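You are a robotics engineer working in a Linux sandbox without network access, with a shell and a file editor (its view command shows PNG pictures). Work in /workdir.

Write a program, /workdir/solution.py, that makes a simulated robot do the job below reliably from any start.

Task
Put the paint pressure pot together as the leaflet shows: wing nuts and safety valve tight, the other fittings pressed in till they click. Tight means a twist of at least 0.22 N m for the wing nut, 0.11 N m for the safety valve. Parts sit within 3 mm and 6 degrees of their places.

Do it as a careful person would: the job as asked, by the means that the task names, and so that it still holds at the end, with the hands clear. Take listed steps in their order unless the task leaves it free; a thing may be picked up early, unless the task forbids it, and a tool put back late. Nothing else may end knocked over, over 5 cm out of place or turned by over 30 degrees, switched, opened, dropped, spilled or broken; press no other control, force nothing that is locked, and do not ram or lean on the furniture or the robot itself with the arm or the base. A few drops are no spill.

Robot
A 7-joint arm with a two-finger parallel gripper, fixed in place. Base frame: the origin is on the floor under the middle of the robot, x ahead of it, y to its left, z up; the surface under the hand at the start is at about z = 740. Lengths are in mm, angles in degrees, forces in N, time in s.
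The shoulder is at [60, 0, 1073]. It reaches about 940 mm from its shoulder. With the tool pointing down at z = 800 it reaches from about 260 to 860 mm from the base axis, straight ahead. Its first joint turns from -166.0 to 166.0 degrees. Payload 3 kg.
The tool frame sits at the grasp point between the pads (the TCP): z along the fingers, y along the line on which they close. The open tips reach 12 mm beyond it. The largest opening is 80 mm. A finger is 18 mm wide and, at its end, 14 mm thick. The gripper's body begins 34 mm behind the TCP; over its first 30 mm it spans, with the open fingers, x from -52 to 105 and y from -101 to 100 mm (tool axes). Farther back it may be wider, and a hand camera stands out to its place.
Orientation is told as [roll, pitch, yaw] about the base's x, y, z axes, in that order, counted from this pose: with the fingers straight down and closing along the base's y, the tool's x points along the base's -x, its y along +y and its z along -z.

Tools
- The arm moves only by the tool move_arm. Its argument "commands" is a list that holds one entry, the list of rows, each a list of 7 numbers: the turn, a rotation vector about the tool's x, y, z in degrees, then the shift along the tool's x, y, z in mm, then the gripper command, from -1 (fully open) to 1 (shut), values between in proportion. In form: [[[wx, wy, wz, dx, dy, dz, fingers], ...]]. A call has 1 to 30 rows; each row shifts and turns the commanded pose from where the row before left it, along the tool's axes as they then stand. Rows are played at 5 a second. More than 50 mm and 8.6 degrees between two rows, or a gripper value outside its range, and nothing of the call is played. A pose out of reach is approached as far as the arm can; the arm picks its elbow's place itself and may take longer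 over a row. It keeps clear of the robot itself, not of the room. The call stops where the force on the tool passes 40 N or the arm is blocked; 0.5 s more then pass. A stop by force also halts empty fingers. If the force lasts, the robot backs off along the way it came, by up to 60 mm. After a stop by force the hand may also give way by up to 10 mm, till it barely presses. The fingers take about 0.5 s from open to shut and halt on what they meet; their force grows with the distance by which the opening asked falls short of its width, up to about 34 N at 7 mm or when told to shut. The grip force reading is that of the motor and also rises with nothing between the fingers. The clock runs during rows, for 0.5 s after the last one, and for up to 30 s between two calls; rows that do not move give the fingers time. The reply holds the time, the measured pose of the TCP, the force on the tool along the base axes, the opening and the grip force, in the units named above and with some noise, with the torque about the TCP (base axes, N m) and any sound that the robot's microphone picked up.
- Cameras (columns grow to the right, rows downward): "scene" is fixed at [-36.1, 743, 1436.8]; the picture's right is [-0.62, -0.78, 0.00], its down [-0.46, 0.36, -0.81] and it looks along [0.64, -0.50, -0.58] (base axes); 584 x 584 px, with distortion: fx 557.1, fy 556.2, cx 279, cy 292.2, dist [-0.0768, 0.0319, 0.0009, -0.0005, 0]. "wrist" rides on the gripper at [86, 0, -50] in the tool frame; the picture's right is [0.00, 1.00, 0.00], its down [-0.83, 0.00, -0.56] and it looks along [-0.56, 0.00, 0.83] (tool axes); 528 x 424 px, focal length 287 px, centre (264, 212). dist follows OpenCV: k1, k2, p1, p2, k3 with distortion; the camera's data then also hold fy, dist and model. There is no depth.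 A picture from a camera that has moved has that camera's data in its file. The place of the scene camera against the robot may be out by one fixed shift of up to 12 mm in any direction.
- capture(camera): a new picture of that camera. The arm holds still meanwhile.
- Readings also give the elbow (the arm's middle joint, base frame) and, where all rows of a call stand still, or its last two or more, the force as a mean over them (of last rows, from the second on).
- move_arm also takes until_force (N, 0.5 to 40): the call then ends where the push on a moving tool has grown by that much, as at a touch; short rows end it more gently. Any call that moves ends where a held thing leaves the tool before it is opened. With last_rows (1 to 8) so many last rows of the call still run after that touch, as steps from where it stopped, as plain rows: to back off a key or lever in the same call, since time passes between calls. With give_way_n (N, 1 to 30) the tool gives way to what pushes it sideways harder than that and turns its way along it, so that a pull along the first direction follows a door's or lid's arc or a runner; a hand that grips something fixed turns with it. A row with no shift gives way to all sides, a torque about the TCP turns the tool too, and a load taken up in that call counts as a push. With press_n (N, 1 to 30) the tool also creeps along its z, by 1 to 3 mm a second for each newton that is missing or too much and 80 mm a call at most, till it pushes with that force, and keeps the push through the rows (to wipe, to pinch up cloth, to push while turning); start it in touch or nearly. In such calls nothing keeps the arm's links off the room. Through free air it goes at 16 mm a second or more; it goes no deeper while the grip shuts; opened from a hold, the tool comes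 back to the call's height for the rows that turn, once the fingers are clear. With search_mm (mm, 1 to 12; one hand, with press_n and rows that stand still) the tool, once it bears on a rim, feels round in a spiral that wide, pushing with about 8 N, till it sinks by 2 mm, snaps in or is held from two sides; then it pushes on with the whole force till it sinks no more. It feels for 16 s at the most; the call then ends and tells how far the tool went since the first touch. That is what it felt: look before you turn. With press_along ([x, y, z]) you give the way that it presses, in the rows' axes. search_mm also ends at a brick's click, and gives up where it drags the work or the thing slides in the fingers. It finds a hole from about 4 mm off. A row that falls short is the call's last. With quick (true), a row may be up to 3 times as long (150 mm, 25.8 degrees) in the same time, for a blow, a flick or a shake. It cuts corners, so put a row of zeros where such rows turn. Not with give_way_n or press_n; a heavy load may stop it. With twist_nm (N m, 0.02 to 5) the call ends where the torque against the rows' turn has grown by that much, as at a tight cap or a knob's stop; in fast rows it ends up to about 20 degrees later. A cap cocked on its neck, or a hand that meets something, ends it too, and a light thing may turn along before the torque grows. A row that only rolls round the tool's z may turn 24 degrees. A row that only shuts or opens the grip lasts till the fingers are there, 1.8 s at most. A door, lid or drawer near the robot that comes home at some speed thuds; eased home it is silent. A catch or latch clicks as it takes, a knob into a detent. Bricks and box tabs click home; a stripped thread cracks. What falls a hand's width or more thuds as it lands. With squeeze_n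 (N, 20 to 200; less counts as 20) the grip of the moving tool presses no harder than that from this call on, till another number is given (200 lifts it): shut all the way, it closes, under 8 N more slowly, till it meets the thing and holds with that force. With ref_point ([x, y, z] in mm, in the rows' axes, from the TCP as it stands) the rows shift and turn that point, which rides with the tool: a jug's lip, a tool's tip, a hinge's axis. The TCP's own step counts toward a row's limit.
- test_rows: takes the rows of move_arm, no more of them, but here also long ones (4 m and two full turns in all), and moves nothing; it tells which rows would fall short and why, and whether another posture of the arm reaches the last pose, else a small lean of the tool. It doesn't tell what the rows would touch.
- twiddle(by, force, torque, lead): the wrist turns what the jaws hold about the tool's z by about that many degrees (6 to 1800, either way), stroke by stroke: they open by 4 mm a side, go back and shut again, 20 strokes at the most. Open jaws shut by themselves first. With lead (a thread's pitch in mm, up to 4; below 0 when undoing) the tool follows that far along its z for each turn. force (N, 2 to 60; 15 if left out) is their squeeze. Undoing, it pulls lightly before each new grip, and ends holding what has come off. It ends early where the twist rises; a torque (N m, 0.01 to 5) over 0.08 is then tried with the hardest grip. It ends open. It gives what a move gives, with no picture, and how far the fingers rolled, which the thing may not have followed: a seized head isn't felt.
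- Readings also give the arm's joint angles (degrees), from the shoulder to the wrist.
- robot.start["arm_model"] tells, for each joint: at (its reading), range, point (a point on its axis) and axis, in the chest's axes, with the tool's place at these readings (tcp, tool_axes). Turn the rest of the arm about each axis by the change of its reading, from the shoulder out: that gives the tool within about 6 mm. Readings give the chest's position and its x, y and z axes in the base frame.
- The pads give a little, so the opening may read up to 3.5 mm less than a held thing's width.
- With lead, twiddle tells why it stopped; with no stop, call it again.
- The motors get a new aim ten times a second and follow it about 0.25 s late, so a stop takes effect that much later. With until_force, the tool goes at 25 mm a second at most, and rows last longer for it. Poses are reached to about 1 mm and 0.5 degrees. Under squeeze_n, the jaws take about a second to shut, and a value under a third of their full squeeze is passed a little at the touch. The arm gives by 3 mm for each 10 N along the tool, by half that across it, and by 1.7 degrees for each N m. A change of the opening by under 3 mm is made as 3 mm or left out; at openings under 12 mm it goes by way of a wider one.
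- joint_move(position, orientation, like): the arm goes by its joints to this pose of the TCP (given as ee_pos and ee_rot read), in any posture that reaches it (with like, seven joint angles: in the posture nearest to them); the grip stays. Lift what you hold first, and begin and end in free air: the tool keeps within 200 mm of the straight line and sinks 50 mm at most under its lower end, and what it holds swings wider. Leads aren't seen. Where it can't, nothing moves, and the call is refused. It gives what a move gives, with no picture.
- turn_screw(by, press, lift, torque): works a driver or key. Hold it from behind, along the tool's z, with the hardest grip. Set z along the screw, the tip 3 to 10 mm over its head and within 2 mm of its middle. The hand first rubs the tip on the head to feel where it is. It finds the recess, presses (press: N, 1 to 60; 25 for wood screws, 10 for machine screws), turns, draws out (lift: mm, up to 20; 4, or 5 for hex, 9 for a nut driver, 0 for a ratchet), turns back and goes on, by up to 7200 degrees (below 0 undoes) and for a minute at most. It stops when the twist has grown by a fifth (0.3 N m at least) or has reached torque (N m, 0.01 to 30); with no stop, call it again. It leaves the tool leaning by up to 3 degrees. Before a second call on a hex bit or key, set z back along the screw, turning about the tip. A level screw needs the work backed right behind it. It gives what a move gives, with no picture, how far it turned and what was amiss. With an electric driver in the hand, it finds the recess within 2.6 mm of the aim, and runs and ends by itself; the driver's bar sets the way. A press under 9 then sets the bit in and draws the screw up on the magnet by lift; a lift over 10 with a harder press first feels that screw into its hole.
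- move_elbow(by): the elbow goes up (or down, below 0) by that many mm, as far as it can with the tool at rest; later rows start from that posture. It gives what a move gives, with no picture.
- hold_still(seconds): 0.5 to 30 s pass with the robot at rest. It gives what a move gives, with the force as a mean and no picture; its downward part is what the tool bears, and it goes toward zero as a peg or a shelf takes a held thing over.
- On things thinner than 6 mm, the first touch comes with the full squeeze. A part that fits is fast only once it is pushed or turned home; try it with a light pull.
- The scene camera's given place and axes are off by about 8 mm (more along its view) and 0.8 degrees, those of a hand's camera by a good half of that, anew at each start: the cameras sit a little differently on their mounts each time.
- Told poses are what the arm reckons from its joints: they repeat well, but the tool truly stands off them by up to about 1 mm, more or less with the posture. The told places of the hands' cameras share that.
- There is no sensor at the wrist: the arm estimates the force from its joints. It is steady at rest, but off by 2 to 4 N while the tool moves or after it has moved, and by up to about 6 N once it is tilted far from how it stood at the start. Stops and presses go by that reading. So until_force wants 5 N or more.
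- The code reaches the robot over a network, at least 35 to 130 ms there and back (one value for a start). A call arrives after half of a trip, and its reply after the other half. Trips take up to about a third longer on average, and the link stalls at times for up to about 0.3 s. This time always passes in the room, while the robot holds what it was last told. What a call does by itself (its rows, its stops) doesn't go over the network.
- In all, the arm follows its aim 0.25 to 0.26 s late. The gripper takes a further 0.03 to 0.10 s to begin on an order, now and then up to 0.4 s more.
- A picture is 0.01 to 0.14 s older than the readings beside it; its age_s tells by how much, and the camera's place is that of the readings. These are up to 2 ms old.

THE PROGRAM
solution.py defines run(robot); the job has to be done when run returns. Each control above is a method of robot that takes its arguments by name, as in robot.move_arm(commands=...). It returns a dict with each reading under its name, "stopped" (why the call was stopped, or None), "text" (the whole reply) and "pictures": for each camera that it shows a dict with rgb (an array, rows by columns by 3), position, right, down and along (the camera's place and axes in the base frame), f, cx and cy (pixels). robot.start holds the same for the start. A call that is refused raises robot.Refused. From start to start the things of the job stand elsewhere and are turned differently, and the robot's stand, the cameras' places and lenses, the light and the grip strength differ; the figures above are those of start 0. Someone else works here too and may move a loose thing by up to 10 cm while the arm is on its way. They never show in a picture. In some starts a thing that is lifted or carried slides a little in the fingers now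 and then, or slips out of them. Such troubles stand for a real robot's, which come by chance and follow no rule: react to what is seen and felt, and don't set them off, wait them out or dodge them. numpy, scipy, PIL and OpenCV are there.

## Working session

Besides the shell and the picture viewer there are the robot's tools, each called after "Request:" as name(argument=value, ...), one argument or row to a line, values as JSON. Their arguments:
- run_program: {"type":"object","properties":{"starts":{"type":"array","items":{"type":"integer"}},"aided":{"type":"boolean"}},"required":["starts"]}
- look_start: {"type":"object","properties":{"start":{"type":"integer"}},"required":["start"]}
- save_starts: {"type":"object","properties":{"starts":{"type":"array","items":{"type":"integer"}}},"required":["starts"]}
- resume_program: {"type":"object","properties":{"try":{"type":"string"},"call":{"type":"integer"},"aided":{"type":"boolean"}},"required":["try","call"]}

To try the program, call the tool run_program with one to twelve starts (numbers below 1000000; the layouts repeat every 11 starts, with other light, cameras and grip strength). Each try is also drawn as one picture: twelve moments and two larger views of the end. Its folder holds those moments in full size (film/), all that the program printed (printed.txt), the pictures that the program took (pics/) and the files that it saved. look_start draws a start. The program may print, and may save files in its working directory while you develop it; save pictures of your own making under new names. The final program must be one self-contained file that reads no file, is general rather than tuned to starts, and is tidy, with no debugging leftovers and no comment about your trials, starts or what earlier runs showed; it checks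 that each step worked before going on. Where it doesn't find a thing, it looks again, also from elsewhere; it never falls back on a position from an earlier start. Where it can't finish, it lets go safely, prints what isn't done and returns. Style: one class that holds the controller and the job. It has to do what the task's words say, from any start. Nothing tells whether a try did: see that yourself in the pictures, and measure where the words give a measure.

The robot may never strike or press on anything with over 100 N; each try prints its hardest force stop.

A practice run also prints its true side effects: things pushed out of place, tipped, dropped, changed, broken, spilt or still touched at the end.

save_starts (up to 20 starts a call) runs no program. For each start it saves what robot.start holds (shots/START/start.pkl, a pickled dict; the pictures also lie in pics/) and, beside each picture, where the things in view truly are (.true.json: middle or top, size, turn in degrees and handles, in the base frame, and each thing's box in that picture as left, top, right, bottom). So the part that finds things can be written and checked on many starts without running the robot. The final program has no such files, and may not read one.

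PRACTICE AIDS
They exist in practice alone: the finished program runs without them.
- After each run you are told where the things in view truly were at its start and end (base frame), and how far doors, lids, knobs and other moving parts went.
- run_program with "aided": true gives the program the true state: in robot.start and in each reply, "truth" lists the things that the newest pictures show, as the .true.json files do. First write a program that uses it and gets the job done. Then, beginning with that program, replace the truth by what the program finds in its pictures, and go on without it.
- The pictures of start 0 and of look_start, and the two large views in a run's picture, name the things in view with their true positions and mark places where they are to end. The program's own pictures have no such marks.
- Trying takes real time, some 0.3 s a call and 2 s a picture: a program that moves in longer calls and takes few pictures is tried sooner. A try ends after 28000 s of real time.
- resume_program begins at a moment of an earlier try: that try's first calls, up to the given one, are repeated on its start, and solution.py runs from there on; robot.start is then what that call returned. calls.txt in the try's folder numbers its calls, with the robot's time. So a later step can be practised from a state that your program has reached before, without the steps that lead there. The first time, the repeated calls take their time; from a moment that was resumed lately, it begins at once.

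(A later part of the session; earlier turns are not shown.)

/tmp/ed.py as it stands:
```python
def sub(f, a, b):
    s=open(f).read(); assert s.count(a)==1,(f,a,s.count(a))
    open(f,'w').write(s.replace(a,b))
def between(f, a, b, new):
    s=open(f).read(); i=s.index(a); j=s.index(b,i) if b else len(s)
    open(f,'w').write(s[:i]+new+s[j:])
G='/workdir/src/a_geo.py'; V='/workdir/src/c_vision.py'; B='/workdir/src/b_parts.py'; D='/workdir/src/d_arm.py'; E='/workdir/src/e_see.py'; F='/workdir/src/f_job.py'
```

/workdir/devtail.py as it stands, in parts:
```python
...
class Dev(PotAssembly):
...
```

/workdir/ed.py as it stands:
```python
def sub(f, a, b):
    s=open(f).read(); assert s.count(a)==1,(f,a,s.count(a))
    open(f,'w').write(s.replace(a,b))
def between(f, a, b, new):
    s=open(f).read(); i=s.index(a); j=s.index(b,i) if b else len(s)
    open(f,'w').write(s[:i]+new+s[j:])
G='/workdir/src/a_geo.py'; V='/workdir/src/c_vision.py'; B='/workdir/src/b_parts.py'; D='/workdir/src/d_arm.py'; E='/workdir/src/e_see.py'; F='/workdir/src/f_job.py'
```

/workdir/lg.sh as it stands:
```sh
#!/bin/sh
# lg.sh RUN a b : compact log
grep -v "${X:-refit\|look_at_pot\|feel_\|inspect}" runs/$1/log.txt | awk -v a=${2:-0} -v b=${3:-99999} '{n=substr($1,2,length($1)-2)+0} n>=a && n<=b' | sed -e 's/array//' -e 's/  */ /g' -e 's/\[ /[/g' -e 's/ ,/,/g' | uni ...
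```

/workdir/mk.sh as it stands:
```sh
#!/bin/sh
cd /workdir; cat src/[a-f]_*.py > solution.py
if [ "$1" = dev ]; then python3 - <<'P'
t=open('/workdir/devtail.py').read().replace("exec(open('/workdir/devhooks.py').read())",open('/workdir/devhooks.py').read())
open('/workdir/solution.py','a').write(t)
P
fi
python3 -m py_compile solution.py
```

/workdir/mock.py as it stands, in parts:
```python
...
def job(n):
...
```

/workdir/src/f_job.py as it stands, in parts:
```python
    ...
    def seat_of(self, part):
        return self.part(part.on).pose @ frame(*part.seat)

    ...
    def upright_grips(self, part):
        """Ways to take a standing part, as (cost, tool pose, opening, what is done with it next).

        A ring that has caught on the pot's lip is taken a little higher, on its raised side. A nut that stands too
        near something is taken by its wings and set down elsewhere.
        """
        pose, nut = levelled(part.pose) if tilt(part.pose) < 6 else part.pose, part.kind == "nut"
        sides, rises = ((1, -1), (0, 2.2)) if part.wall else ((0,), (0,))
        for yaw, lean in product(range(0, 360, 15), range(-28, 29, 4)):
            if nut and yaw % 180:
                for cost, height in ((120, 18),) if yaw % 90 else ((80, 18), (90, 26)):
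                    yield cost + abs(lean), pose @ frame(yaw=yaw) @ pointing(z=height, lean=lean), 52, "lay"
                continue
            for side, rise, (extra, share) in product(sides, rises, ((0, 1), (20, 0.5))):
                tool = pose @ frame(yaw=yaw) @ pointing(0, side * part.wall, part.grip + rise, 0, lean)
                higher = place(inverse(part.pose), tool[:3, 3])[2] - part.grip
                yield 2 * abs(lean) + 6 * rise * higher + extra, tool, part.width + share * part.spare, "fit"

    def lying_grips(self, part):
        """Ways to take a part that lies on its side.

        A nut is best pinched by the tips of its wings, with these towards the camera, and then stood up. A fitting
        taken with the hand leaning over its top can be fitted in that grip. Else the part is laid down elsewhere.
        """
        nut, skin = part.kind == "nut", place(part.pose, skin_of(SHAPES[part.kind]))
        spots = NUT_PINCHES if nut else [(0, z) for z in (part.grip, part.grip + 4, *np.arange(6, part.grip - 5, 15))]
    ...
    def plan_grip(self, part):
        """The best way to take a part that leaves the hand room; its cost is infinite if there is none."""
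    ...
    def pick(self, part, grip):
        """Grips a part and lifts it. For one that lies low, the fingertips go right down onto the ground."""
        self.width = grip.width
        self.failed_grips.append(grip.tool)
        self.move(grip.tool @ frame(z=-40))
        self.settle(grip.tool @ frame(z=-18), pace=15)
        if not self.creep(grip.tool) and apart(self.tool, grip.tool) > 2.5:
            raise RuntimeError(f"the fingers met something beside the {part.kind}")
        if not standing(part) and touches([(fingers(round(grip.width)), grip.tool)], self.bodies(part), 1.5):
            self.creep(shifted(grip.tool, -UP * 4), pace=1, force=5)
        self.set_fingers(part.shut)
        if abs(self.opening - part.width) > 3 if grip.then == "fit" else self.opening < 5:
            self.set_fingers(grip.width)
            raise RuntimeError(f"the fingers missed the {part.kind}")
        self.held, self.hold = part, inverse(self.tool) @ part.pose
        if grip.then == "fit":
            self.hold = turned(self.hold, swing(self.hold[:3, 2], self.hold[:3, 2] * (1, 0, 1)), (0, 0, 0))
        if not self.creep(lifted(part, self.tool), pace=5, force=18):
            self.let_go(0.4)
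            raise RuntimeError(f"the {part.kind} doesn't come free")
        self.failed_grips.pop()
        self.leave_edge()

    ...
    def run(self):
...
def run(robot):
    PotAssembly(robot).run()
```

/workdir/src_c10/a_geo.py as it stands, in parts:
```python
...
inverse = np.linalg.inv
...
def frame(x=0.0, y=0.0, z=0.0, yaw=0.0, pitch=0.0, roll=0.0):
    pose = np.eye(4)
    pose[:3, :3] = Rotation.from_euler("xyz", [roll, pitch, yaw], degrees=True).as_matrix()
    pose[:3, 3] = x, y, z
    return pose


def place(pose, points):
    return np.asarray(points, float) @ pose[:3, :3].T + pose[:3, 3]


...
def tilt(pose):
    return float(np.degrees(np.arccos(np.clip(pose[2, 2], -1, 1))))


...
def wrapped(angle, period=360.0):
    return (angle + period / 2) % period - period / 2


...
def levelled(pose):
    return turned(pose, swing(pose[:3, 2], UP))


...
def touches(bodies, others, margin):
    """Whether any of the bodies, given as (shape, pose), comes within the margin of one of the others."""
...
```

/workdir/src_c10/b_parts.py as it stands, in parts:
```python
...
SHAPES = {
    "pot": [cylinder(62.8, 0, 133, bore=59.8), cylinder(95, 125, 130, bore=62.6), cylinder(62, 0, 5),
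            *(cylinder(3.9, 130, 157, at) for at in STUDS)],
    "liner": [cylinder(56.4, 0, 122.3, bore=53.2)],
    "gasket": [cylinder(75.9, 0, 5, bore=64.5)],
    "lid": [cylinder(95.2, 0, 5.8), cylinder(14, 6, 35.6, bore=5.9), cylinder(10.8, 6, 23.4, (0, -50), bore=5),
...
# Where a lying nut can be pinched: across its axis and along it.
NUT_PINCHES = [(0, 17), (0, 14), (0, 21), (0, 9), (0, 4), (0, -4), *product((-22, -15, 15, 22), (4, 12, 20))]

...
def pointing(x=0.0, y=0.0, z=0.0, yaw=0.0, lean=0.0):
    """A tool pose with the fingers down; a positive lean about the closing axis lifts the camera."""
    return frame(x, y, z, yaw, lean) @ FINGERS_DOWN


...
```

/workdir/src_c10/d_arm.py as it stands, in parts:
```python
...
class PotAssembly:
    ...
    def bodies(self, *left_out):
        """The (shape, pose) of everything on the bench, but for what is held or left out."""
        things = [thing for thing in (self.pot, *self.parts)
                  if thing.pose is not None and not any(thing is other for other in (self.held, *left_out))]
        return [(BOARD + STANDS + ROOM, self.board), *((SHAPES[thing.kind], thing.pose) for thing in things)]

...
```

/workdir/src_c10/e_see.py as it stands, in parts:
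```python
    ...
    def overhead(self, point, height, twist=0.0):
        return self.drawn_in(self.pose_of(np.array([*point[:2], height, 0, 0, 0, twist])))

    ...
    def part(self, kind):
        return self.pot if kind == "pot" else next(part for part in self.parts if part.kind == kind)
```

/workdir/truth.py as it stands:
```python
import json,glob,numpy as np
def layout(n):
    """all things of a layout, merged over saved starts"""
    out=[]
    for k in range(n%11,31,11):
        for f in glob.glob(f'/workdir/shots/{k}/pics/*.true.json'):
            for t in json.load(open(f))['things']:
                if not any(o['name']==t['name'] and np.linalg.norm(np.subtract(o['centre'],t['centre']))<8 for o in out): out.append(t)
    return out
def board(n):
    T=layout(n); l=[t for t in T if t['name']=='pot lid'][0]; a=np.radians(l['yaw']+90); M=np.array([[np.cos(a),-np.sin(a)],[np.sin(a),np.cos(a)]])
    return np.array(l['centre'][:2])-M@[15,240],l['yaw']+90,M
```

```bash
cd /workdir && cat > t53.py <<'P'
from mock import *
n=int(sys.argv[1]); s=job(n); rng=np.random.default_rng(n)
for p in s.parts[:6]: p.pose=s.seat_of(p); p.placed=True
nut=s.parts[6]; s.tool=s.overhead(s.board[:3,3],1100); out=[]; t0=time.time()
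C=[(-153,-115,113)]
while len(C)<26:
    if len(C)%2: a=np.radians(rng.uniform(60,300)); r=rng.uniform(88,135); C.append((r*np.cos(a),r*np.sin(a),rng.uniform(0,180)))
    else: C.append((rng.uniform(-205,-70),rng.uniform(-200,-80),rng.uniform(0,180)))
    nut.pose=None
    if touches([(SHAPES['nut'],s.board@frame(*C[-1][:2],1.5,C[-1][2]))],s.bodies(),1): C.pop()
for x,y,yaw in C:
    nut.pose=s.board@frame(x,y,0,yaw); g=s.plan_grip(nut); out.append('(%d,%d r%d) %s'%(x,y,np.hypot(x,y),'X' if g.tool is None else '%s%d'%(g.then[0],g.cost)))
print(n,sum('X' in o for o in out),'%.0fs'%(time.time()-t0),'; '.join(out))
P
(python3 t53.py 8 > /tmp/a8.txt &  python3 t53.py 1 > /tmp/a1.txt; wait); cat /tmp/a8.txt /tmp/a1.txt
python3 - <<'P'
exec(open('/workdir/ed.py').read())
sub(F,'''        A ring that has caught on the pot's lip is taken a little higher, on its raised side. A nut that stands too
        near something is taken by its wings and set down elsewhere.
        """
        pose, nut = levelled(part.pose) if tilt(part.pose) < 6 else part.pose, part.kind == "nut"
        sides, rises = ((1, -1), (0, 2.2)) if part.wall else ((0,), (0,))
        for yaw, lean in product(range(0, 360, 15), range(-28, 29, 4)):
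            if nut and yaw % 180:
                for cost, height in ((120, 18),) if yaw % 90 else ((80, 18), (90, 26)):
                    yield cost + abs(lean), pose @ frame(yaw=yaw) @ pointing(z=height, lean=lean), 52, "lay"
                continue
            for side, rise, (extra, share) in product(sides, rises, ((0, 1), (20, 0.5))):
                tool = pose @ frame(yaw=yaw) @ pointing(0, side * part.wall, part.grip + rise, 0, lean)
                higher = place(inverse(part.pose), tool[:3, 3])[2] - part.grip
                yield 2 * abs(lean) + 6 * rise * higher + extra, tool, part.width + share * part.spare, "fit"
''','''        A ring that has caught on the pot's lip is taken a little higher, on its raised side.
        """
        pose, nut = levelled(part.pose) if tilt(part.pose) < 6 else part.pose, part.kind == "nut"
        sides, rises = ((1, -1), (0, 2.2)) if part.wall else ((0,), (0,))
        for yaw, lean in product(range(0, 360, 180 if nut else 15), range(-28, 29, 4)):
            for side, rise, (extra, share) in product(sides, rises, ((0, 1), (20, 0.5))):
                tool = pose @ frame(yaw=yaw) @ pointing(0, side * part.wall, part.grip + rise, 0, lean)
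                higher = place(inverse(part.pose), tool[:3, 3])[2] - part.grip
                yield 2 * abs(lean) + 6 * rise * higher + extra, tool, part.width + share * part.spare, "fit"
        if nut:
            yield from self.wing_grips(pose)

    def wing_grips(self, pose):
        """Ways to take a nut that stands too near something, by both wings or by one, and set it down elsewhere."""
        for yaw, lean, height in product(range(0, 360, 15), (0, 10, -10, 20, -20, 28, -28, 40, 50), (18, 26)):
            skew, cost = abs(wrapped(yaw, 180)), abs(lean) + height
            spots = [(0, 0, 60 if skew in (0, 90) else 100, 52)]
            spots += [(0, aside, 110, 52) for aside in (6, -6) if skew == 90]
            spots += [(across, 0, 100 + skew / 2, 20 + skew / 3) for across in (18, -18) if skew <= 60]
            for across, aside, extra, width in spots:
                yield cost + extra, pose @ pointing(across, aside, height, yaw, lean), width, "lay"
''')
sub(F,'else self.opening < 5:','else self.opening < 2:')
sub(B,'(4, 12, 20))]','(4, 12, 16, 20))]')
P
(python3 t53.py 8 > /tmp/a8.txt &  python3 t53.py 1 > /tmp/a1.txt; wait); cat /tmp/a8.txt /tmp/a1.txt
```

```text
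8 19 41s (-153,-115 r191) X; (-100,89 r134) l105; (-98,-95 r137) X; (-101,27 r105) X; (-123,-122 r173) X; (-11,104 r105) X; (-142,-113 r182) X; (40,126 r132) l154; (-71,-185 r199) X; (-123,-1 r123) l295; (-172,-124 r212) l289; (-97,-49 r109) X; (-108,-161 r194) X; (7,-115 r116) X; (-140,-83 r163) l96; (-71,72 r102) X; (-73,-126 r146) X; (-93,20 r95) X; (-84,-175 r195) X; (-112,-69 r132) X; (-145,-121 r189) X; (13,126 r127) l165; (-79,-177 r194) X; (-121,-7 r121) f199; (-108,-102 r149) X; (-81,-88 r120) X
1 18 39s (-153,-115 r191) X; (-132,-6 r132) l286; (-76,-162 r179) X; (-21,-105 r107) X; (-201,-109 r229) f4; (-94,81 r125) l113; (-75,-113 r135) X; (-56,76 r95) X; (-100,-126 r161) X; (39,105 r112) X; (-196,-123 r231) f23; (-92,-38 r100) X; (-185,-101 r211) f9; (-34,-90 r97) X; (-88,-94 r129) X; (-51,71 r88) X; (-107,-99 r146) X; (-43,109 r118) l166; (-74,-181 r196) X; (8,-107 r107) X; (-201,-119 r234) f7; (-25,-126 r129) X; (-171,-107 r202) l104; (-16,-89 r90) X; (-111,-178 r210) X; (48,88 r100) X
8 11 78s (-153,-115 r191) l156; (-100,89 r134) l115; (-98,-95 r137) X; (-101,27 r105) l313; (-123,-122 r173) X; (-11,104 r105) X; (-142,-113 r182) l306; (40,126 r132) l150; (-71,-185 r199) l125; (-123,-1 r123) l296; (-172,-124 r212) l291; (-97,-49 r109) X; (-108,-161 r194) X; (7,-115 r116) l147; (-140,-83 r163) l92; (-71,72 r102) l163; (-73,-126 r146) X; (-93,20 r95) X; (-84,-175 r195) l174; (-112,-69 r132) X; (-145,-121 r189) X; (13,126 r127) l157; (-79,-177 r194) l150; (-121,-7 r121) f199; (-108,-102 r149) X; (-81,-88 r120) X
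1 12 76s (-153,-115 r191) l156; (-132,-6 r132) l128; (-76,-162 r179) l151; (-21,-105 r107) X; (-201,-109 r229) f4; (-94,81 r125) l151; (-75,-113 r135) X; (-56,76 r95) X; (-100,-126 r161) X; (39,105 r112) l172; (-196,-123 r231) f23; (-92,-38 r100) X; (-185,-101 r211) f9; (-34,-90 r97) X; (-88,-94 r129) X; (-51,71 r88) X; (-107,-99 r146) X; (-43,109 r118) l155; (-74,-181 r196) l165; (8,-107 r107) l179; (-201,-119 r234) f7; (-25,-126 r129) l170; (-171,-107 r202) l104; (-16,-89 r90) X; (-111,-178 r210) X; (48,88 r100) X
```

```bash
cd /workdir && echo "845.8 349 /workdir/runs/049_start151/state0338.pkl" > resume.txt && cat > devhooks_r.py <<'P'
exec(open('/workdir/devhooks0.py').read())
def dev_run(s):
    for p in s.parts[7:]: p.done = True
    s.calibrate = lambda: None; s.survey_ = True
    s.run()
Dev.dev_run = dev_run
P
./use.sh devhooks_r.py; cat use.sh; sed -n '349,350p' runs/049_start151/calls.txt
```

```text
#!/bin/sh
# use.sh HOOKFILE : build dev solution with that hook file
python3 - "$1" <<'Q'
import sys
t=open('/workdir/'+sys.argv[1]).read().replace("exec(open('/workdir/devhooks0.py').read())",open('/workdir/devhooks0.py').read())
open('/workdir/devhooks.py','w').write(t)
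Q
/workdir/mk.sh dev
349 845.8 s move_arm
350 848.2 s move_arm
```

Request:
resume_program(
  try="049_start151",
  call=349,
  aided=true,
)

```text
start 151: the program ran to its end; ended at 1012 s after 69 calls; force stops 0; side effects: none; picture: runs/050_start151/film.png
truly, at the start (base frame, mm): pot liner middle [728.0, 199.0, 810.0], turned 2.0 degrees; lid gasket middle [531.0, 383.0, 766.0], turned -45.0 degrees; pot lid middle [202.0, 676.0, 782.0], turned -45.0 degrees; wing nut middle [90.0, 778.0, 760.0], turned 18.0 degrees; wing nut middle [-20.0, 613.0, 760.0], turned -31.0 degrees; wing nut middle [1.0, 710.0, 760.0], turned -39.0 degrees; wing nut middle [319.0, 324.0, 760.0], turned 171.0 degrees; pickup tube middle [375.0, 269.0, 837.0], turned -45.0 degrees; air regulator middle [421.0, 223.0, 789.0], turned -45.0 degrees; regulator knob middle [94.0, 479.0, 763.0], turned 165.0 degrees; pressure gauge middle [330.0, 208.0, 761.0], turned -38.0 degrees; safety valve middle [517.0, 128.0, 785.0], turned -45.0 degrees
truly, at the end (base frame, mm): pot liner middle [361.0, 496.0, 818.0], turned 138.0 degrees; pot lid middle [362.0, 495.0, 905.0], turned -46.0 degrees; wing nut middle [278.0, 497.0, 904.0], turned -111.0 degrees; wing nut middle [360.0, 413.0, 904.0], turned -108.0 degrees; wing nut middle [444.0, 494.0, 904.0], turned -109.0 degrees; wing nut middle [363.0, 579.0, 904.0], turned -104.0 degrees; pickup tube middle [375.0, 269.0, 837.0], turned -45.0 degrees; air regulator middle [421.0, 223.0, 789.0], turned -45.0 degrees; regulator knob middle [94.0, 479.0, 763.0], turned 165.0 degrees; pressure gauge middle [330.0, 208.0, 761.0], turned -38.0 degrees; safety valve middle [517.0, 128.0, 785.0], turned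 -45.0 degrees; pressure pot middle [361.0, 496.0, 831.0], turned -46.0 degrees; paint pot board middle [337.0, 471.0, 776.0], turned -45.0 degrees; leaflet middle [473.0, 856.0, 873.0], turned -41.0 degrees
The pot is put together.
```

```bash
cd /workdir; ./lg.sh 050_start151 | head -30; awk '$1>=360 && $1<=385' runs/050_start151/moves.txt | grep -v '^#' | cut -c1-170
```

```text
[349] plan_grip nut 122 (([305.9, 334.2, 764.8, 0., -0., 0., 38.1]), 77, 'lay', 3)
[352] hunt nut [0.72, 0.72, 0.22, 0.2, 0.2, 0.19]
[352] locate nut True [334.1 306.1 751.8] t0.7 y158.5 ERR [0.1 -0. -0.1] (true t0 y-22.0)
[352] plan_grip nut 163 (([317.4, 312.7, 777.8, -0., -0., 0., 63. ]), 35, 'lay', 1.5)
[356] hunt nut [0.62, 0.62, 0.26, 0.21, 0.17, 0.16]
[356] locate nut True [334.3 305.7 752.1] t0.5 y158.4 ERR [0.2 -0.3 0.2] (true t0 y-22.0)
[356] plan_grip nut 163 (([317.6, 312.4, 778.1, 0., -0., 0., 62.9]), 35, 'lay', 1.5)
[361] pick nut op 2.8 hold [11.8 -11.8 26.7] [0.0, 0.01, -1.0]
[365] put_down
[365] plan_grip nut 3 (([123.4, 601.2, 768.4, -0., -0., 0., 151.1]), 36, 'fit', 6)
[367] hunt nut [0.62, 0.62, 0.28, 0.25, 0.24, 0.22]
[367] locate nut True [132.5 590.6 752. ] t0.6 y9.5 ERR [0.4 -0.4 0.1] (true t0 y9.0)
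[367] plan_grip nut 2 (([132.5, 590.6, 768., -0., -0., 0., 106.5]), 36, 'fit', 6)
[369] hunt nut [0.74, 0.74, 0.31, 0.29, 0.28, 0.22]
[369] locate nut True [132.8 590.5 752.6] t0.5 y9.2 ERR [0.7 -0.6 0.7] (true t0 y9.0)
[369] plan_grip nut 1 (([132.8, 590.5, 768.6, 0., -0., 0., 106.2]), 36, 'fit', 6)
[375] pick nut op 16.1 hold [0.6 -0.7 15.4] [-0.01, 0.0, -1.0]
[376] look_at_hold 0.62 [0.5 -0.1 15.6] [-0.2 0.3 0. ] ERR [0.7 -0.4 0.3] (true t0 y9.0)
[378] look_at_hold 0.61 [0.5 -0. 15.6] [-0.3 0.4 0. ] ERR [0.8 -1. 0.3] (true t0 y-75.0)
[380] bring [0.1 -0.4 20. ] t0.1 y-118.9
[381] lower [-1.1 0.2 7.6] t0.1 y-118.9 [0.0, -3.0, 2.4]
[415] tighten nut [362.8 577.9 893. ] t0.0 y70.8 tight True turned 2194
[417] sight nut [0.1 0.3 -0.3] t0.2 y31.5 ERR [-0.5 -0.8 -0.2] (true t0 y-104.0)
[417] STATE nut t 1008.1 cpu 27
360 move 1  t 871.0 [318.8, 312.0, 778.7] [0.0, 0.1, 113.1] F [-0.3, -0.4, 2.4] T [0.36, -0.09, -0.02] op 2.8 29.6 [40, 17, 7, 153, -13, 10, -53] 
361 move 5 {'until_force': 18} t 872.6 [318.3, 311.7, 798.0] [0.1, 0.1, 113.1] F [1.1, -0.6, -1.9] T [0.25, 0.14, 0.06] op 2.8 30.0 [38, 14, 10, 154, -11, 13, -55] 
362 move 21  t 877.7 [113.8, 587.2, 808.5] [0.0, 0.2, -170.1] F [0.6, -2.1, 1.5] T [0.26, 0.1, 0.01] op 2.8 30.0 [61, 34, 23, 117, -24, 34, -89] 
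363 move 20 {'until_force': 6} t 882.7 [113.7, 587.6, 779.0] [0.1, 0.2, -170.2] F [0.3, 0.0, 3.1] T [0.04, 0.1, -0.01] op 2.8 30.0 [62, 38, 21, 116, -26, 31, -88] {'stopp
364 move 1  t 883.8 [113.8, 587.6, 779.0] [0.1, 0.2, -170.2] F [0.4, 0.0, 3.1] T [0.05, 0.1, -0.01] op 18.9 0.1 [62, 38, 21, 116, -26, 31, -88] 
365 move 3  t 885.0 [113.7, 587.0, 818.6] [0.1, 0.2, -170.2] F [1.3, -1.7, -1.3] T [0.13, 0.24, 0.1] op 18.9 0.0 [60, 32, 24, 118, -23, 35, -89] 
366 move 9  t 887.6 [123.1, 601.6, 828.5] [-0.1, -0.3, -125.0] F [-0.7, -0.8, 2.0] T [0.19, 0.03, 0.11] op 36.8 0.1 [51, 36, 34, 113, -31, 40, -131] 
367 capture 
368 move 9  t 892.4 [132.3, 590.2, 828.3] [0.2, 0.2, -170.4] F [-0.8, -1.9, 0.1] T [0.24, 0.15, -0.04] op 36.8 0.1 [58, 32, 24, 116, -22, 36, -92] 
369 capture 
370 move 2  t 895.5 [133.4, 591.3, 808.1] [-0.3, -0.2, -170.9] F [0.6, -0.8, 1.0] T [0.1, 0.2, 0.09] op 36.8 0.1 [59, 34, 24, 116, -24, 34, -91] 
371 move 3  t 896.7 [132.8, 590.3, 787.2] [-0.1, 0.3, -170.9] F [0.4, -0.4, 0.6] T [0.09, 0.09, 0.02] op 36.8 0.1 [60, 37, 22, 115, -26, 32, -89] 
372 move 8 {'until_force': 9} t 898.9 [132.4, 589.7, 768.0] [0.2, -0.1, -170.9] F [-0.4, -1.0, 2.5] T [0.1, 0.0, 0.1] op 36.8 0.0 [61, 40, 21, 114, -26, 31, -89] 
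373 move 1  t 900.0 [132.4, 589.6, 768.0] [0.2, -0.1, -170.9] F [-0.3, -0.5, 1.9] T [0.1, 0.05, 0.04] op 16.1 30.1 [61, 40, 21, 114, -26, 31, -89] 
374 move 5 {'until_force': 18} t 901.6 [132.4, 590.1, 788.7] [0.2, -0.1, -170.9] F [-0.1, -0.9, -0.9] T [0.15, 0.05, -0.1] op 16.1 30.2 [60, 37, 22, 115, -25, 33, -89] 
375 move 4  t 903.0 [147.3, 604.5, 787.8] [0.2, -0.1, -170.9] F [0.7, -2.4, -0.6] T [0.38, 0.15, 0.06] op 16.1 30.1 [59, 39, 22, 112, -25, 34, -91] 
376 capture 
377 move 20  t 909.8 [362.6, 579.4, 936.8] [0.0, -0.4, 104.1] F [2.8, -0.8, 1.0] T [0.3, 0.37, 0.13] op 16.1 30.4 [50, 27, 14, 102, -7, 51, -37] 
378 capture 
379 move 3  t 914.0 [362.5, 578.3, 928.9] [-0.3, -0.3, 103.7] F [1.4, -1.2, 0.3] T [0.34, 0.26, 0.02] op 16.1 29.7 [50, 27, 13, 103, -8, 50, -36] 
380 move 2  t 915.1 [363.5, 578.4, 928.6] [-0.3, -0.3, 104.2] F [0.1, -1.7, -0.6] T [0.23, 0.1, 0.06] op 16.1 30.3 [50, 28, 13, 103, -8, 50, -37] 
381 move 6 {'until_force': 7} t 917.3 [362.2, 578.0, 916.2] [-0.2, -0.3, 104.2] F [0.0, -3.0, 2.4] T [0.32, 0.14, 0.08] op 16.1 29.7 [50, 28, 13, 103, -8, 49, -37] {'stop
382 move 1  t 918.3 [362.4, 578.9, 916.0] [-0.3, -0.6, 104.2] F [-0.4, -3.0, 1.4] T [0.43, -0.07, 0.06] op 24.1 0.0 [50, 28, 13, 104, -8, 48, -37] 
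383 move 1  t 919.4 [362.4, 578.9, 916.0] [-0.3, -0.6, 104.2] F [-0.4, -3.0, 1.4] T [0.44, -0.06, 0.06] op 52.1 0.2 [50, 28, 13, 104, -8, 48, -37] 
384 move 2  t 920.4 [363.5, 577.7, 913.6] [-0.1, -0.1, 104.2] F [-1.5, -2.1, 1.3] T [0.26, -0.03, 0.0] op 52.1 0.1 [50, 29, 13, 103, -8, 49, -37] 
385 move 2  t 921.4 [362.3, 577.8, 913.5] [-0.1, -0.1, 104.2] F [-0.3, -2.0, 1.0] T [0.24, -0.03, -0.02] op 52.1 0.1 [50, 29, 13, 103, -8, 49, -37] 
```

```bash
cd /workdir && python3 - <<'P'
exec(open('/workdir/ed.py').read())
sub(F,'else self.opening < 2:','else self.opening < 1.5:')
P
./use.sh devhooks0.py; awk 'length>120' src/*.py
```

```text
(no output)
```

Request:
run_program(
  starts=[154,155,156,157,158,159,160,161,162,163,164,173],
  aided=true,
)

```text
start 154: the program ran to its end; ended at 1155 s after 586 calls; force stops 0; side effects: none; picture: runs/051_start154/film.png
truly, at the start (base frame, mm): pot liner middle [776.0, -227.0, 813.0], turned 46.0 degrees; lid gasket middle [746.0, -55.0, 766.0], turned -90.0 degrees; pot lid middle [721.0, 385.0, 782.0], turned -90.0 degrees; wing nut middle [496.0, 532.0, 760.0], turned -108.0 degrees; wing nut middle [507.0, 453.0, 760.0], turned -92.0 degrees; wing nut middle [572.0, 449.0, 760.0], turned 73.0 degrees; wing nut middle [483.0, 608.0, 748.0], turned 17.0 degrees; pickup tube middle [556.0, -25.0, 837.0], turned -90.0 degrees; air regulator middle [556.0, -90.0, 789.0], turned -90.0 degrees; regulator knob middle [635.0, -45.0, 763.0], turned 84.0 degrees; pressure gauge middle [493.0, -212.0, 773.0], turned -177.0 degrees; safety valve middle [556.0, -225.0, 785.0], turned -90.0 degrees; pressure pot middle [706.0, 145.0, 831.0], turned -90.0 degrees; paint pot board middle [671.0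, 145.0, 776.0], turned -90.0 degrees
truly, at the end (base frame, mm): pot lid middle [706.0, 145.0, 905.0], turned -92.0 degrees; wing nut middle [646.0, 88.0, 904.0], turned 32.0 degrees; wing nut middle [763.0, 85.0, 904.0], turned -156.0 degrees; wing nut middle [649.0, 205.0, 904.0], turned 22.0 degrees; wing nut middle [766.0, 202.0, 904.0], turned 28.0 degrees; pickup tube middle [708.0, 191.0, 856.0], turned -72.0 degrees; air regulator middle [706.0, 145.0, 940.0], turned -93.0 degrees; regulator knob middle [706.0, 145.0, 971.0], turned -14.0 degrees; pressure gauge middle [704.0, 95.0, 918.0], turned -139.0 degrees; safety valve middle [656.0, 147.0, 919.0], turned -44.0 degrees; pressure pot middle [706.0, 145.0, 831.0], turned -91.0 degrees; paint pot board middle [671.0, 145.0, 776.0], turned -90.0 degrees
The pot is put together.

start 155: the program ran to its end; ended at 1409 s after 681 calls; force stops 0; side effects: none; picture: runs/051_start155/film.png
truly, at the start (base frame, mm): pot liner middle [704.0, -323.0, 813.0], turned -51.0 degrees; lid gasket middle [746.0, -105.0, 766.0], turned -90.0 degrees; pot lid middle [721.0, 335.0, 782.0], turned -90.0 degrees; wing nut middle [637.0, 458.0, 760.0], turned 15.0 degrees; wing nut middle [588.0, 400.0, 760.0], turned 95.0 degrees; wing nut middle [576.0, 355.0, 760.0], turned 9.0 degrees; wing nut middle [545.0, 166.0, 760.0], turned -14.0 degrees; pickup tube middle [556.0, -75.0, 837.0], turned -90.0 degrees; air regulator middle [556.0, -140.0, 789.0], turned -90.0 degrees; regulator knob middle [477.0, 59.0, 758.0], turned -180.0 degrees; pressure gauge middle [497.0, -148.0, 773.0], turned 61.0 degrees; safety valve middle [556.0, -275.0, 785.0], turned -90.0 degrees
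truly, at the end (base frame, mm): pot lid middle [707.0, 94.0, 905.0], turned -90.0 degrees; wing nut middle [648.0, 154.0, 904.0], turned -161.0 degrees; wing nut middle [765.0, 35.0, 904.0], turned 23.0 degrees; wing nut middle [648.0, 36.0, 904.0], turned -168.0 degrees; wing nut middle [766.0, 153.0, 904.0], turned -157.0 degrees; pickup tube middle [707.0, 140.0, 856.0], turned -30.0 degrees; air regulator middle [707.0, 94.0, 940.0], turned -100.0 degrees; regulator knob middle [707.0, 94.0, 971.0], turned -145.0 degrees; pressure gauge middle [707.0, 44.0, 918.0], turned 80.0 degrees; safety valve middle [657.0, 95.0, 919.0], turned -42.0 degrees; pressure pot middle [707.0, 95.0, 831.0], turned -90.0 degrees; paint pot board middle [671.0, 95.0, 776.0], turned -90.0 degrees
Trouble: the nut slipped out of the fingers
The pot is put together.

start 156: the program ran to its end; ended at 1156 s after 563 calls; force stops 0; side effects: none; picture: runs/051_start156/film.png
truly, at the start (base frame, mm): pot liner middle [778.0, -345.0, 813.0], turned -48.0 degrees; lid gasket middle [796.0, -155.0, 766.0], turned -90.0 degrees; pot lid middle [771.0, 285.0, 782.0], turned -90.0 degrees; wing nut middle [547.0, 423.0, 760.0], turned -126.0 degrees; wing nut middle [558.0, 339.0, 760.0], turned 68.0 degrees; wing nut middle [633.0, 383.0, 760.0], turned 101.0 degrees; wing nut middle [536.0, 503.0, 750.0], turned 115.0 degrees; pickup tube middle [606.0, -125.0, 837.0], turned -90.0 degrees; air regulator middle [606.0, -190.0, 789.0], turned -90.0 degrees; regulator knob middle [543.0, 151.0, 763.0], turned 174.0 degrees; pressure gauge middle [573.0, -64.0, 773.0], turned -153.0 degrees; safety valve middle [606.0, -325.0, 785.0], turned -90.0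 degrees
truly, at the end (base frame, mm): pot lid middle [757.0, 46.0, 905.0], turned -90.0 degrees; wing nut middle [814.0, -14.0, 904.0], turned 8.0 degrees; wing nut middle [697.0, -13.0, 904.0], turned 2.0 degrees; wing nut middle [698.0, 104.0, 904.0], turned -6.0 degrees; wing nut middle [815.0, 103.0, 904.0], turned 10.0 degrees; pickup tube middle [757.0, 92.0, 856.0], turned -80.0 degrees; air regulator middle [757.0, 46.0, 940.0], turned -100.0 degrees; regulator knob middle [757.0, 46.0, 971.0], turned 164.0 degrees; pressure gauge middle [757.0, -4.0, 918.0], turned 177.0 degrees; safety valve middle [707.0, 46.0, 919.0], turned -41.0 degrees; pressure pot middle [756.0, 45.0, 831.0], turned -91.0 degrees; paint pot board middle [721.0, 45.0, 776.0], turned -90.0 degrees
The pot is put together.

start 157: the program ran to its end; ended at 1155 s after 536 calls; force stops 0; side effects: none; picture: runs/051_start157/film.png
truly, at the start (base frame, mm): pot liner middle [783.0, -254.0, 813.0], turned 149.0 degrees; lid gasket middle [746.0, -55.0, 766.0], turned -90.0 degrees; pot lid middle [721.0, 385.0, 782.0], turned -90.0 degrees; wing nut middle [538.0, 501.0, 760.0], turned -105.0 degrees; wing nut middle [595.0, 537.0, 760.0], turned 95.0 degrees; wing nut middle [575.0, 414.0, 760.0], turned 118.0 degrees; wing nut middle [500.0, 251.0, 760.0], turned 16.0 degrees; pickup tube middle [556.0, -25.0, 837.0], turned -90.0 degrees; air regulator middle [556.0, -90.0, 789.0], turned -90.0 degrees; regulator knob middle [565.0, 357.0, 763.0], turned -62.0 degrees; pressure gauge middle [483.0, -171.0, 761.0], turned -109.0 degrees; safety valve middle [556.0, -225.0, 785.0], turned -90.0 degrees
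truly, at the end (base frame, mm): pot lid middle [707.0, 145.0, 905.0], turned -91.0 degrees; wing nut middle [766.0, 203.0, 904.0], turned 28.0 degrees; wing nut middle [764.0, 86.0, 904.0], turned 32.0 degrees; wing nut middle [647.0, 87.0, 904.0], turned 31.0 degrees; wing nut middle [648.0, 204.0, 904.0], turned 12.0 degrees; pickup tube middle [707.0, 191.0, 856.0], turned -40.0 degrees; air regulator middle [707.0, 145.0, 940.0], turned -91.0 degrees; regulator knob middle [707.0, 145.0, 971.0], turned -82.0 degrees; pressure gauge middle [706.0, 95.0, 918.0], turned -89.0 degrees; safety valve middle [657.0, 146.0, 919.0], turned -41.0 degrees; pressure pot middle [706.0, 145.0, 831.0], turned -91.0 degrees; paint pot board middle [671.0, 145.0, 776.0], turned -90.0 degrees; leaflet middle [1032.0, 339.0, 873.0], turned -91.0 degrees
The pot is put together.

start 158: the program ran to its end; ended at 1242 s after 659 calls; force stops 1, the hardest at 40 N; side effects: none; picture: runs/051_start158/film.png
truly, at the start (base frame, mm): pot liner middle [849.0, -303.0, 813.0], turned 78.0 degrees; lid gasket middle [796.0, -55.0, 766.0], turned -90.0 degrees; pot lid middle [771.0, 385.0, 782.0], turned -90.0 degrees; wing nut middle [646.0, 534.0, 760.0], turned -61.0 degrees; wing nut middle [555.0, 485.0, 760.0], turned -165.0 degrees; wing nut middle [628.0, 438.0, 760.0], turned 35.0 degrees; wing nut middle [568.0, 75.0, 760.0], turned -84.0 degrees; pickup tube middle [606.0, -25.0, 837.0], turned -90.0 degrees; air regulator middle [606.0, -90.0, 789.0], turned -90.0 degrees; regulator knob middle [546.0, 345.0, 763.0], turned 51.0 degrees; pressure gauge middle [696.0, -264.0, 773.0], turned 148.0 degrees; safety valve middle [606.0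, -225.0, 785.0], turned -90.0 degrees
truly, at the end (base frame, mm): pot lid middle [757.0, 146.0, 905.0], turned -90.0 degrees; wing nut middle [815.0, 86.0, 904.0], turned 26.0 degrees; wing nut middle [698.0, 86.0, 904.0], turned 17.0 degrees; wing nut middle [698.0, 204.0, 904.0], turned 14.0 degrees; wing nut middle [815.0, 203.0, 904.0], turned 34.0 degrees; pickup tube middle [757.0, 192.0, 856.0], turned -57.0 degrees; air regulator middle [757.0, 146.0, 940.0], turned -100.0 degrees; regulator knob middle [757.0, 146.0, 971.0], turned 3.0 degrees; pressure gauge middle [757.0, 96.0, 918.0], turned -171.0 degrees; safety valve middle [707.0, 145.0, 919.0], turned -41.0 degrees; pressure pot middle [756.0, 145.0, 831.0], turned -90.0 degrees; paint pot board middle [721.0, 145.0, 776.0], turned -90.0 degrees
Trouble: the tube went down beside its seat
The pot is put together.

start 159: the program ran to its end; ended at 1248 s after 617 calls; force stops 0; side effects: none; picture: runs/051_start159/film.png
truly, at the start (base frame, mm): pot liner middle [795.0, 401.0, 813.0], turned -52.0 degrees; lid gasket middle [602.0, 453.0, 766.0], turned -45.0 degrees; pot lid middle [273.0, 747.0, 782.0], turned -45.0 degrees; wing nut middle [100.0, 796.0, 760.0], turned -105.0 degrees; wing nut middle [69.0, 714.0, 760.0], turned 62.0 degrees; wing nut middle [113.0, 622.0, 760.0], turned -43.0 degrees; wing nut middle [272.0, 445.0, 760.0], turned -6.0 degrees; pickup tube middle [446.0, 340.0, 837.0], turned -45.0 degrees; air regulator middle [492.0, 294.0, 789.0], turned -45.0 degrees; regulator knob middle [467.0, 238.0, 763.0], turned 122.0 degrees; pressure gauge middle [692.0, 176.0, 761.0], turned -128.0 degrees; safety valve middle [588.0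, 199.0, 785.0], turned -45.0 degrees; pressure pot middle [432.0, 566.0, 831.0], turned -45.0 degrees; paint pot board middle [407.0, 542.0, 776.0], turned -45.0 degrees
truly, at the end (base frame, mm): pot lid middle [433.0, 566.0, 905.0], turned -46.0 degrees; wing nut middle [434.0, 649.0, 904.0], turned 70.0 degrees; wing nut middle [431.0, 483.0, 904.0], turned 65.0 degrees; wing nut middle [515.0, 565.0, 904.0], turned -111.0 degrees; wing nut middle [349.0, 568.0, 904.0], turned -125.0 degrees; pickup tube middle [401.0, 600.0, 856.0], turned 14.0 degrees; air regulator middle [433.0, 566.0, 940.0], turned -57.0 degrees; regulator knob middle [433.0, 566.0, 971.0], turned 166.0 degrees; pressure gauge middle [467.0, 530.0, 918.0], turned -94.0 degrees; safety valve middle [397.0, 532.0, 919.0], turned 3.0 degrees; pressure pot middle [432.0, 566.0, 831.0], turned -46.0 degrees; paint pot board middle [407.0, 542.0, 776.0], turned -45.0 degrees; leaflet middle [562.0, 906.0, 873.0], turned -45.0 degrees
The pot is put together.

start 160: the program ran to its end; ended at 1115 s after 537 calls; force stops 0; side effects: none; picture: runs/051_start160/film.png
truly, at the start (base frame, mm): pot liner middle [782.0, -279.0, 813.0], turned -11.0 degrees; lid gasket middle [746.0, -105.0, 766.0], turned -90.0 degrees; pot lid middle [721.0, 335.0, 782.0], turned -90.0 degrees; wing nut middle [600.0, 478.0, 760.0], turned 160.0 degrees; wing nut middle [529.0, 516.0, 760.0], turned -10.0 degrees; wing nut middle [536.0, 345.0, 763.0], turned 0.0 degrees; wing nut middle [492.0, 249.0, 760.0], turned 179.0 degrees; pickup tube middle [556.0, -75.0, 837.0], turned -90.0 degrees; air regulator middle [556.0, -140.0, 789.0], turned -90.0 degrees; regulator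 knob middle [503.0, 175.0, 763.0], turned -88.0 degrees; pressure gauge middle [538.0, 16.0, 773.0], turned 90.0 degrees; safety valve middle [556.0, -275.0, 785.0], turned -90.0 degrees
truly, at the end (base frame, mm): pot lid middle [707.0, 95.0, 905.0], turned -90.0 degrees; wing nut middle [647.0, 36.0, 904.0], turned 14.0 degrees; wing nut middle [765.0, 36.0, 904.0], turned 23.0 degrees; wing nut middle [648.0, 154.0, 904.0], turned 19.0 degrees; wing nut middle [765.0, 153.0, 904.0], turned 29.0 degrees; pickup tube middle [707.0, 141.0, 856.0], turned -80.0 degrees; air regulator middle [707.0, 95.0, 940.0], turned -100.0 degrees; regulator knob middle [707.0, 95.0, 971.0], turned -98.0 degrees; pressure gauge middle [707.0, 45.0, 918.0], turned 91.0 degrees; safety valve middle [657.0, 95.0, 919.0], turned -40.0 degrees; pressure pot middle [706.0, 95.0, 831.0], turned -90.0 degrees; paint pot board middle [671.0, 95.0, 776.0], turned -90.0 degrees; leaflet middle [1006.0, 316.0, 873.0], turned -95.0 degrees
The pot is put together.

start 161: the program ran to its end; ended at 1408 s after 654 calls; force stops 0; side effects: none; picture: runs/051_start161/film.png
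truly, at the start (base frame, mm): pot liner middle [760.0, -343.0, 813.0], turned 28.0 degrees; lid gasket middle [696.0, -105.0, 766.0], turned -90.0 degrees; pot lid middle [671.0, 335.0, 782.0], turned -90.0 degrees; wing nut middle [464.0, 465.0, 760.0], turned -76.0 degrees; wing nut middle [578.0, 503.0, 760.0], turned -94.0 degrees; wing nut middle [539.0, 480.0, 760.0], turned 99.0 degrees; wing nut middle [432.0, 54.0, 749.0], turned 103.0 degrees; pickup tube middle [506.0, -75.0, 837.0], turned -90.0 degrees; air regulator middle [506.0, -140.0, 789.0], turned -90.0 degrees; regulator knob middle [522.0, 243.0, 763.0], turned -98.0 degrees; pressure gauge middle [572.0, -79.0, 773.0], turned -167.0 degrees; safety valve middle [506.0, -275.0, 785.0], turned -90.0 degrees
truly, at the end (base frame, mm): pot lid middle [657.0, 94.0, 905.0], turned -90.0 degrees; wing nut middle [715.0, 36.0, 904.0], turned -151.0 degrees; wing nut middle [598.0, 154.0, 904.0], turned 18.0 degrees; wing nut middle [598.0, 36.0, 904.0], turned 21.0 degrees; wing nut middle [715.0, 154.0, 904.0], turned 19.0 degrees; pickup tube middle [657.0, 140.0, 856.0], turned -59.0 degrees; air regulator middle [657.0, 94.0, 940.0], turned -99.0 degrees; regulator knob middle [657.0, 94.0, 971.0], turned -139.0 degrees; pressure gauge middle [657.0, 44.0, 918.0], turned -147.0 degrees; safety valve middle [607.0, 94.0, 919.0], turned -75.0 degrees; pressure pot middle [657.0, 95.0, 831.0], turned -90.0 degrees; paint pot board middle [621.0, 95.0, 776.0], turned -90.0 degrees
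Trouble: the lid slipped out of the fingers
Trouble: the nut went down beside its seat
Trouble: the nut slipped out of the fingers
The pot is put together.

start 162: the program ran to its end; ended at 1228 s after 609 calls; force stops 0; side effects: none; picture: runs/051_start162/film.png
truly, at the start (base frame, mm): pot liner middle [728.0, 199.0, 810.0], turned 2.0 degrees; lid gasket middle [531.0, 383.0, 766.0], turned -45.0 degrees; pot lid middle [202.0, 676.0, 782.0], turned -45.0 degrees; wing nut middle [90.0, 778.0, 760.0], turned 18.0 degrees; wing nut middle [-20.0, 613.0, 760.0], turned -31.0 degrees; wing nut middle [1.0, 710.0, 760.0], turned -39.0 degrees; wing nut middle [319.0, 324.0, 760.0], turned 171.0 degrees; pickup tube middle [375.0, 269.0, 837.0], turned -45.0 degrees; air regulator middle [421.0, 223.0, 789.0], turned -45.0 degrees; regulator knob middle [94.0, 479.0, 763.0], turned 165.0 degrees; pressure gauge middle [330.0, 208.0, 761.0], turned -38.0 degrees; safety valve middle [517.0, 128.0, 785.0], turned -45.0 degrees; pressure pot middle [361.0, 496.0, 831.0], turned -45.0 degrees
truly, at the end (base frame, mm): pot lid middle [362.0, 496.0, 905.0], turned -45.0 degrees; wing nut middle [279.0, 497.0, 904.0], turned 55.0 degrees; wing nut middle [361.0, 413.0, 904.0], turned 62.0 degrees; wing nut middle [445.0, 495.0, 904.0], turned 77.0 degrees; wing nut middle [363.0, 579.0, 904.0], turned 62.0 degrees; pickup tube middle [330.0, 529.0, 856.0], turned 5.0 degrees; air regulator middle [362.0, 496.0, 940.0], turned -55.0 degrees; regulator knob middle [362.0, 496.0, 971.0], turned 178.0 degrees; pressure gauge middle [398.0, 461.0, 918.0], turned -3.0 degrees; safety valve middle [327.0, 461.0, 919.0], turned 5.0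 degrees; pressure pot middle [362.0, 496.0, 831.0], turned -45.0 degrees; paint pot board middle [337.0, 471.0, 776.0], turned -45.0 degrees; leaflet middle [473.0, 856.0, 873.0], turned -41.0 degrees
The pot is put together.

start 163: the program ran to its end; ended at 1152 s after 529 calls; force stops 0; side effects: none; picture: runs/051_start163/film.png
truly, at the start (base frame, mm): pot liner middle [686.0, -330.0, 809.0], turned -133.0 degrees; lid gasket middle [696.0, -55.0, 766.0], turned -90.0 degrees; pot lid middle [671.0, 385.0, 782.0], turned -90.0 degrees; wing nut middle [532.0, 418.0, 760.0], turned -100.0 degrees; wing nut middle [545.0, 540.0, 760.0], turned -171.0 degrees; wing nut middle [471.0, 552.0, 760.0], turned -3.0 degrees; wing nut middle [455.0, 293.0, 760.0], turned 86.0 degrees; pickup tube middle [506.0, -25.0, 837.0], turned -90.0 degrees; air regulator middle [506.0, -90.0, 789.0], turned -90.0 degrees; regulator knob middle [533.0, 277.0, 763.0], turned -84.0 degrees; pressure gauge middle [428.0, -38.0, 761.0], turned -65.0 degrees; safety valve middle [506.0, -225.0, 785.0], turned -90.0 degrees
truly, at the end (base frame, mm): pot lid middle [656.0, 145.0, 905.0], turned -90.0 degrees; wing nut middle [714.0, 86.0, 904.0], turned 28.0 degrees; wing nut middle [715.0, 203.0, 904.0], turned 21.0 degrees; wing nut middle [597.0, 87.0, 904.0], turned -161.0 degrees; wing nut middle [598.0, 204.0, 904.0], turned 13.0 degrees; pickup tube middle [657.0, 191.0, 856.0], turned -71.0 degrees; air regulator middle [656.0, 145.0, 940.0], turned -91.0 degrees; regulator knob middle [656.0, 145.0, 971.0], turned -19.0 degrees; pressure gauge middle [656.0, 95.0, 918.0], turned -26.0 degrees; safety valve middle [606.0, 146.0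, 919.0], turned -41.0 degrees; pressure pot middle [656.0, 145.0, 831.0], turned -90.0 degrees; paint pot board middle [621.0, 145.0, 776.0], turned -90.0 degrees
The pot is put together.

start 164: the program ran to its end; ended at 1368 s after 689 calls; force stops 1, the hardest at 40 N; side effects: none; picture: runs/051_start164/film.png
truly, at the start (base frame, mm): pot liner middle [816.0, -305.0, 813.0], turned -109.0 degrees; lid gasket middle [846.0, -105.0, 766.0], turned -90.0 degrees; pot lid middle [821.0, 335.0, 782.0], turned -90.0 degrees; wing nut middle [665.0, 397.0, 760.0], turned 174.0 degrees; wing nut middle [704.0, 457.0, 760.0], turned -3.0 degrees; wing nut middle [635.0, 507.0, 760.0], turned 128.0 degrees; wing nut middle [652.0, 207.0, 760.0], turned 170.0 degrees; pickup tube middle [656.0, -75.0, 837.0], turned -90.0 degrees; air regulator middle [656.0, -140.0, 789.0], turned -90.0 degrees; regulator knob middle [631.0, 61.0, 763.0], turned -24.0 degrees; pressure gauge middle [654.0, -331.0, 773.0], turned -60.0 degrees; safety valve middle [656.0, -275.0, 785.0], turned -90.0 degrees
truly, at the end (base frame, mm): pot lid middle [806.0, 95.0, 905.0], turned -89.0 degrees; wing nut middle [865.0, 154.0, 904.0], turned 2.0 degrees; wing nut middle [747.0, 153.0, 904.0], turned 17.0 degrees; wing nut middle [865.0, 36.0, 904.0], turned -6.0 degrees; wing nut middle [748.0, 36.0, 904.0], turned -162.0 degrees; pickup tube middle [805.0, 141.0, 856.0], turned -49.0 degrees; air regulator middle [806.0, 95.0, 940.0], turned -46.0 degrees; regulator knob middle [806.0, 95.0, 971.0], turned -13.0 degrees; pressure gauge middle [807.0, 45.0, 918.0], turned -30.0 degrees; safety valve middle [756.0, 95.0, 919.0], turned 20.0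 degrees; pressure pot middle [806.0, 95.0, 831.0], turned -90.0 degrees; paint pot board middle [771.0, 95.0, 776.0], turned -90.0 degrees; leaflet middle [1123.0, 255.0, 873.0], turned -93.0 degrees
Trouble: the gasket slipped out of the fingers
Trouble: the nut slipped out of the fingers
Trouble: the regulator slipped out of the fingers
The pot is put together.

start 173: the program ran to its end; ended at 1437 s after 653 calls; force stops 0; side effects: none; picture: runs/051_start173/film.png
truly, at the start (base frame, mm): pot liner middle [728.0, 199.0, 810.0], turned 2.0 degrees; lid gasket middle [531.0, 383.0, 766.0], turned -45.0 degrees; pot lid middle [202.0, 676.0, 782.0], turned -45.0 degrees; wing nut middle [90.0, 778.0, 760.0], turned 18.0 degrees; wing nut middle [-20.0, 613.0, 760.0], turned -31.0 degrees; wing nut middle [1.0, 710.0, 760.0], turned -39.0 degrees; wing nut middle [319.0, 324.0, 760.0], turned 171.0 degrees; pickup tube middle [375.0, 269.0, 837.0], turned -45.0 degrees; air regulator middle [421.0, 223.0, 789.0], turned -45.0 degrees; regulator knob middle [94.0, 479.0, 763.0], turned 165.0 degrees; pressure gauge middle [330.0, 208.0, 761.0], turned -38.0 degrees; safety valve middle [517.0, 128.0, 785.0], turned -45.0 degrees
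truly, at the end (base frame, mm): pot lid middle [362.0, 496.0, 905.0], turned -46.0 degrees; wing nut middle [360.0, 413.0, 904.0], turned -115.0 degrees; wing nut middle [445.0, 494.0, 904.0], turned 74.0 degrees; wing nut middle [279.0, 497.0, 904.0], turned 77.0 degrees; wing nut middle [363.0, 579.0, 904.0], turned 61.0 degrees; pickup tube middle [331.0, 529.0, 856.0], turned -16.0 degrees; air regulator middle [362.0, 496.0, 940.0], turned -46.0 degrees; regulator knob middle [362.0, 496.0, 971.0], turned 179.0 degrees; pressure gauge middle [397.0, 460.0, 918.0], turned 6.0 degrees; safety valve middle [326.0, 461.0, 919.0], turned -33.0 degrees; pressure pot middle [362.0, 496.0, 831.0], turned -46.0 degrees; paint pot board middle [337.0, 471.0, 776.0], turned -45.0 degrees; leaflet middle [473.0, 856.0, 873.0], turned -41.0 degrees
Trouble: the nut slipped out of the fingers
Trouble: the nut slipped out of the fingers
The pot is put together.
```

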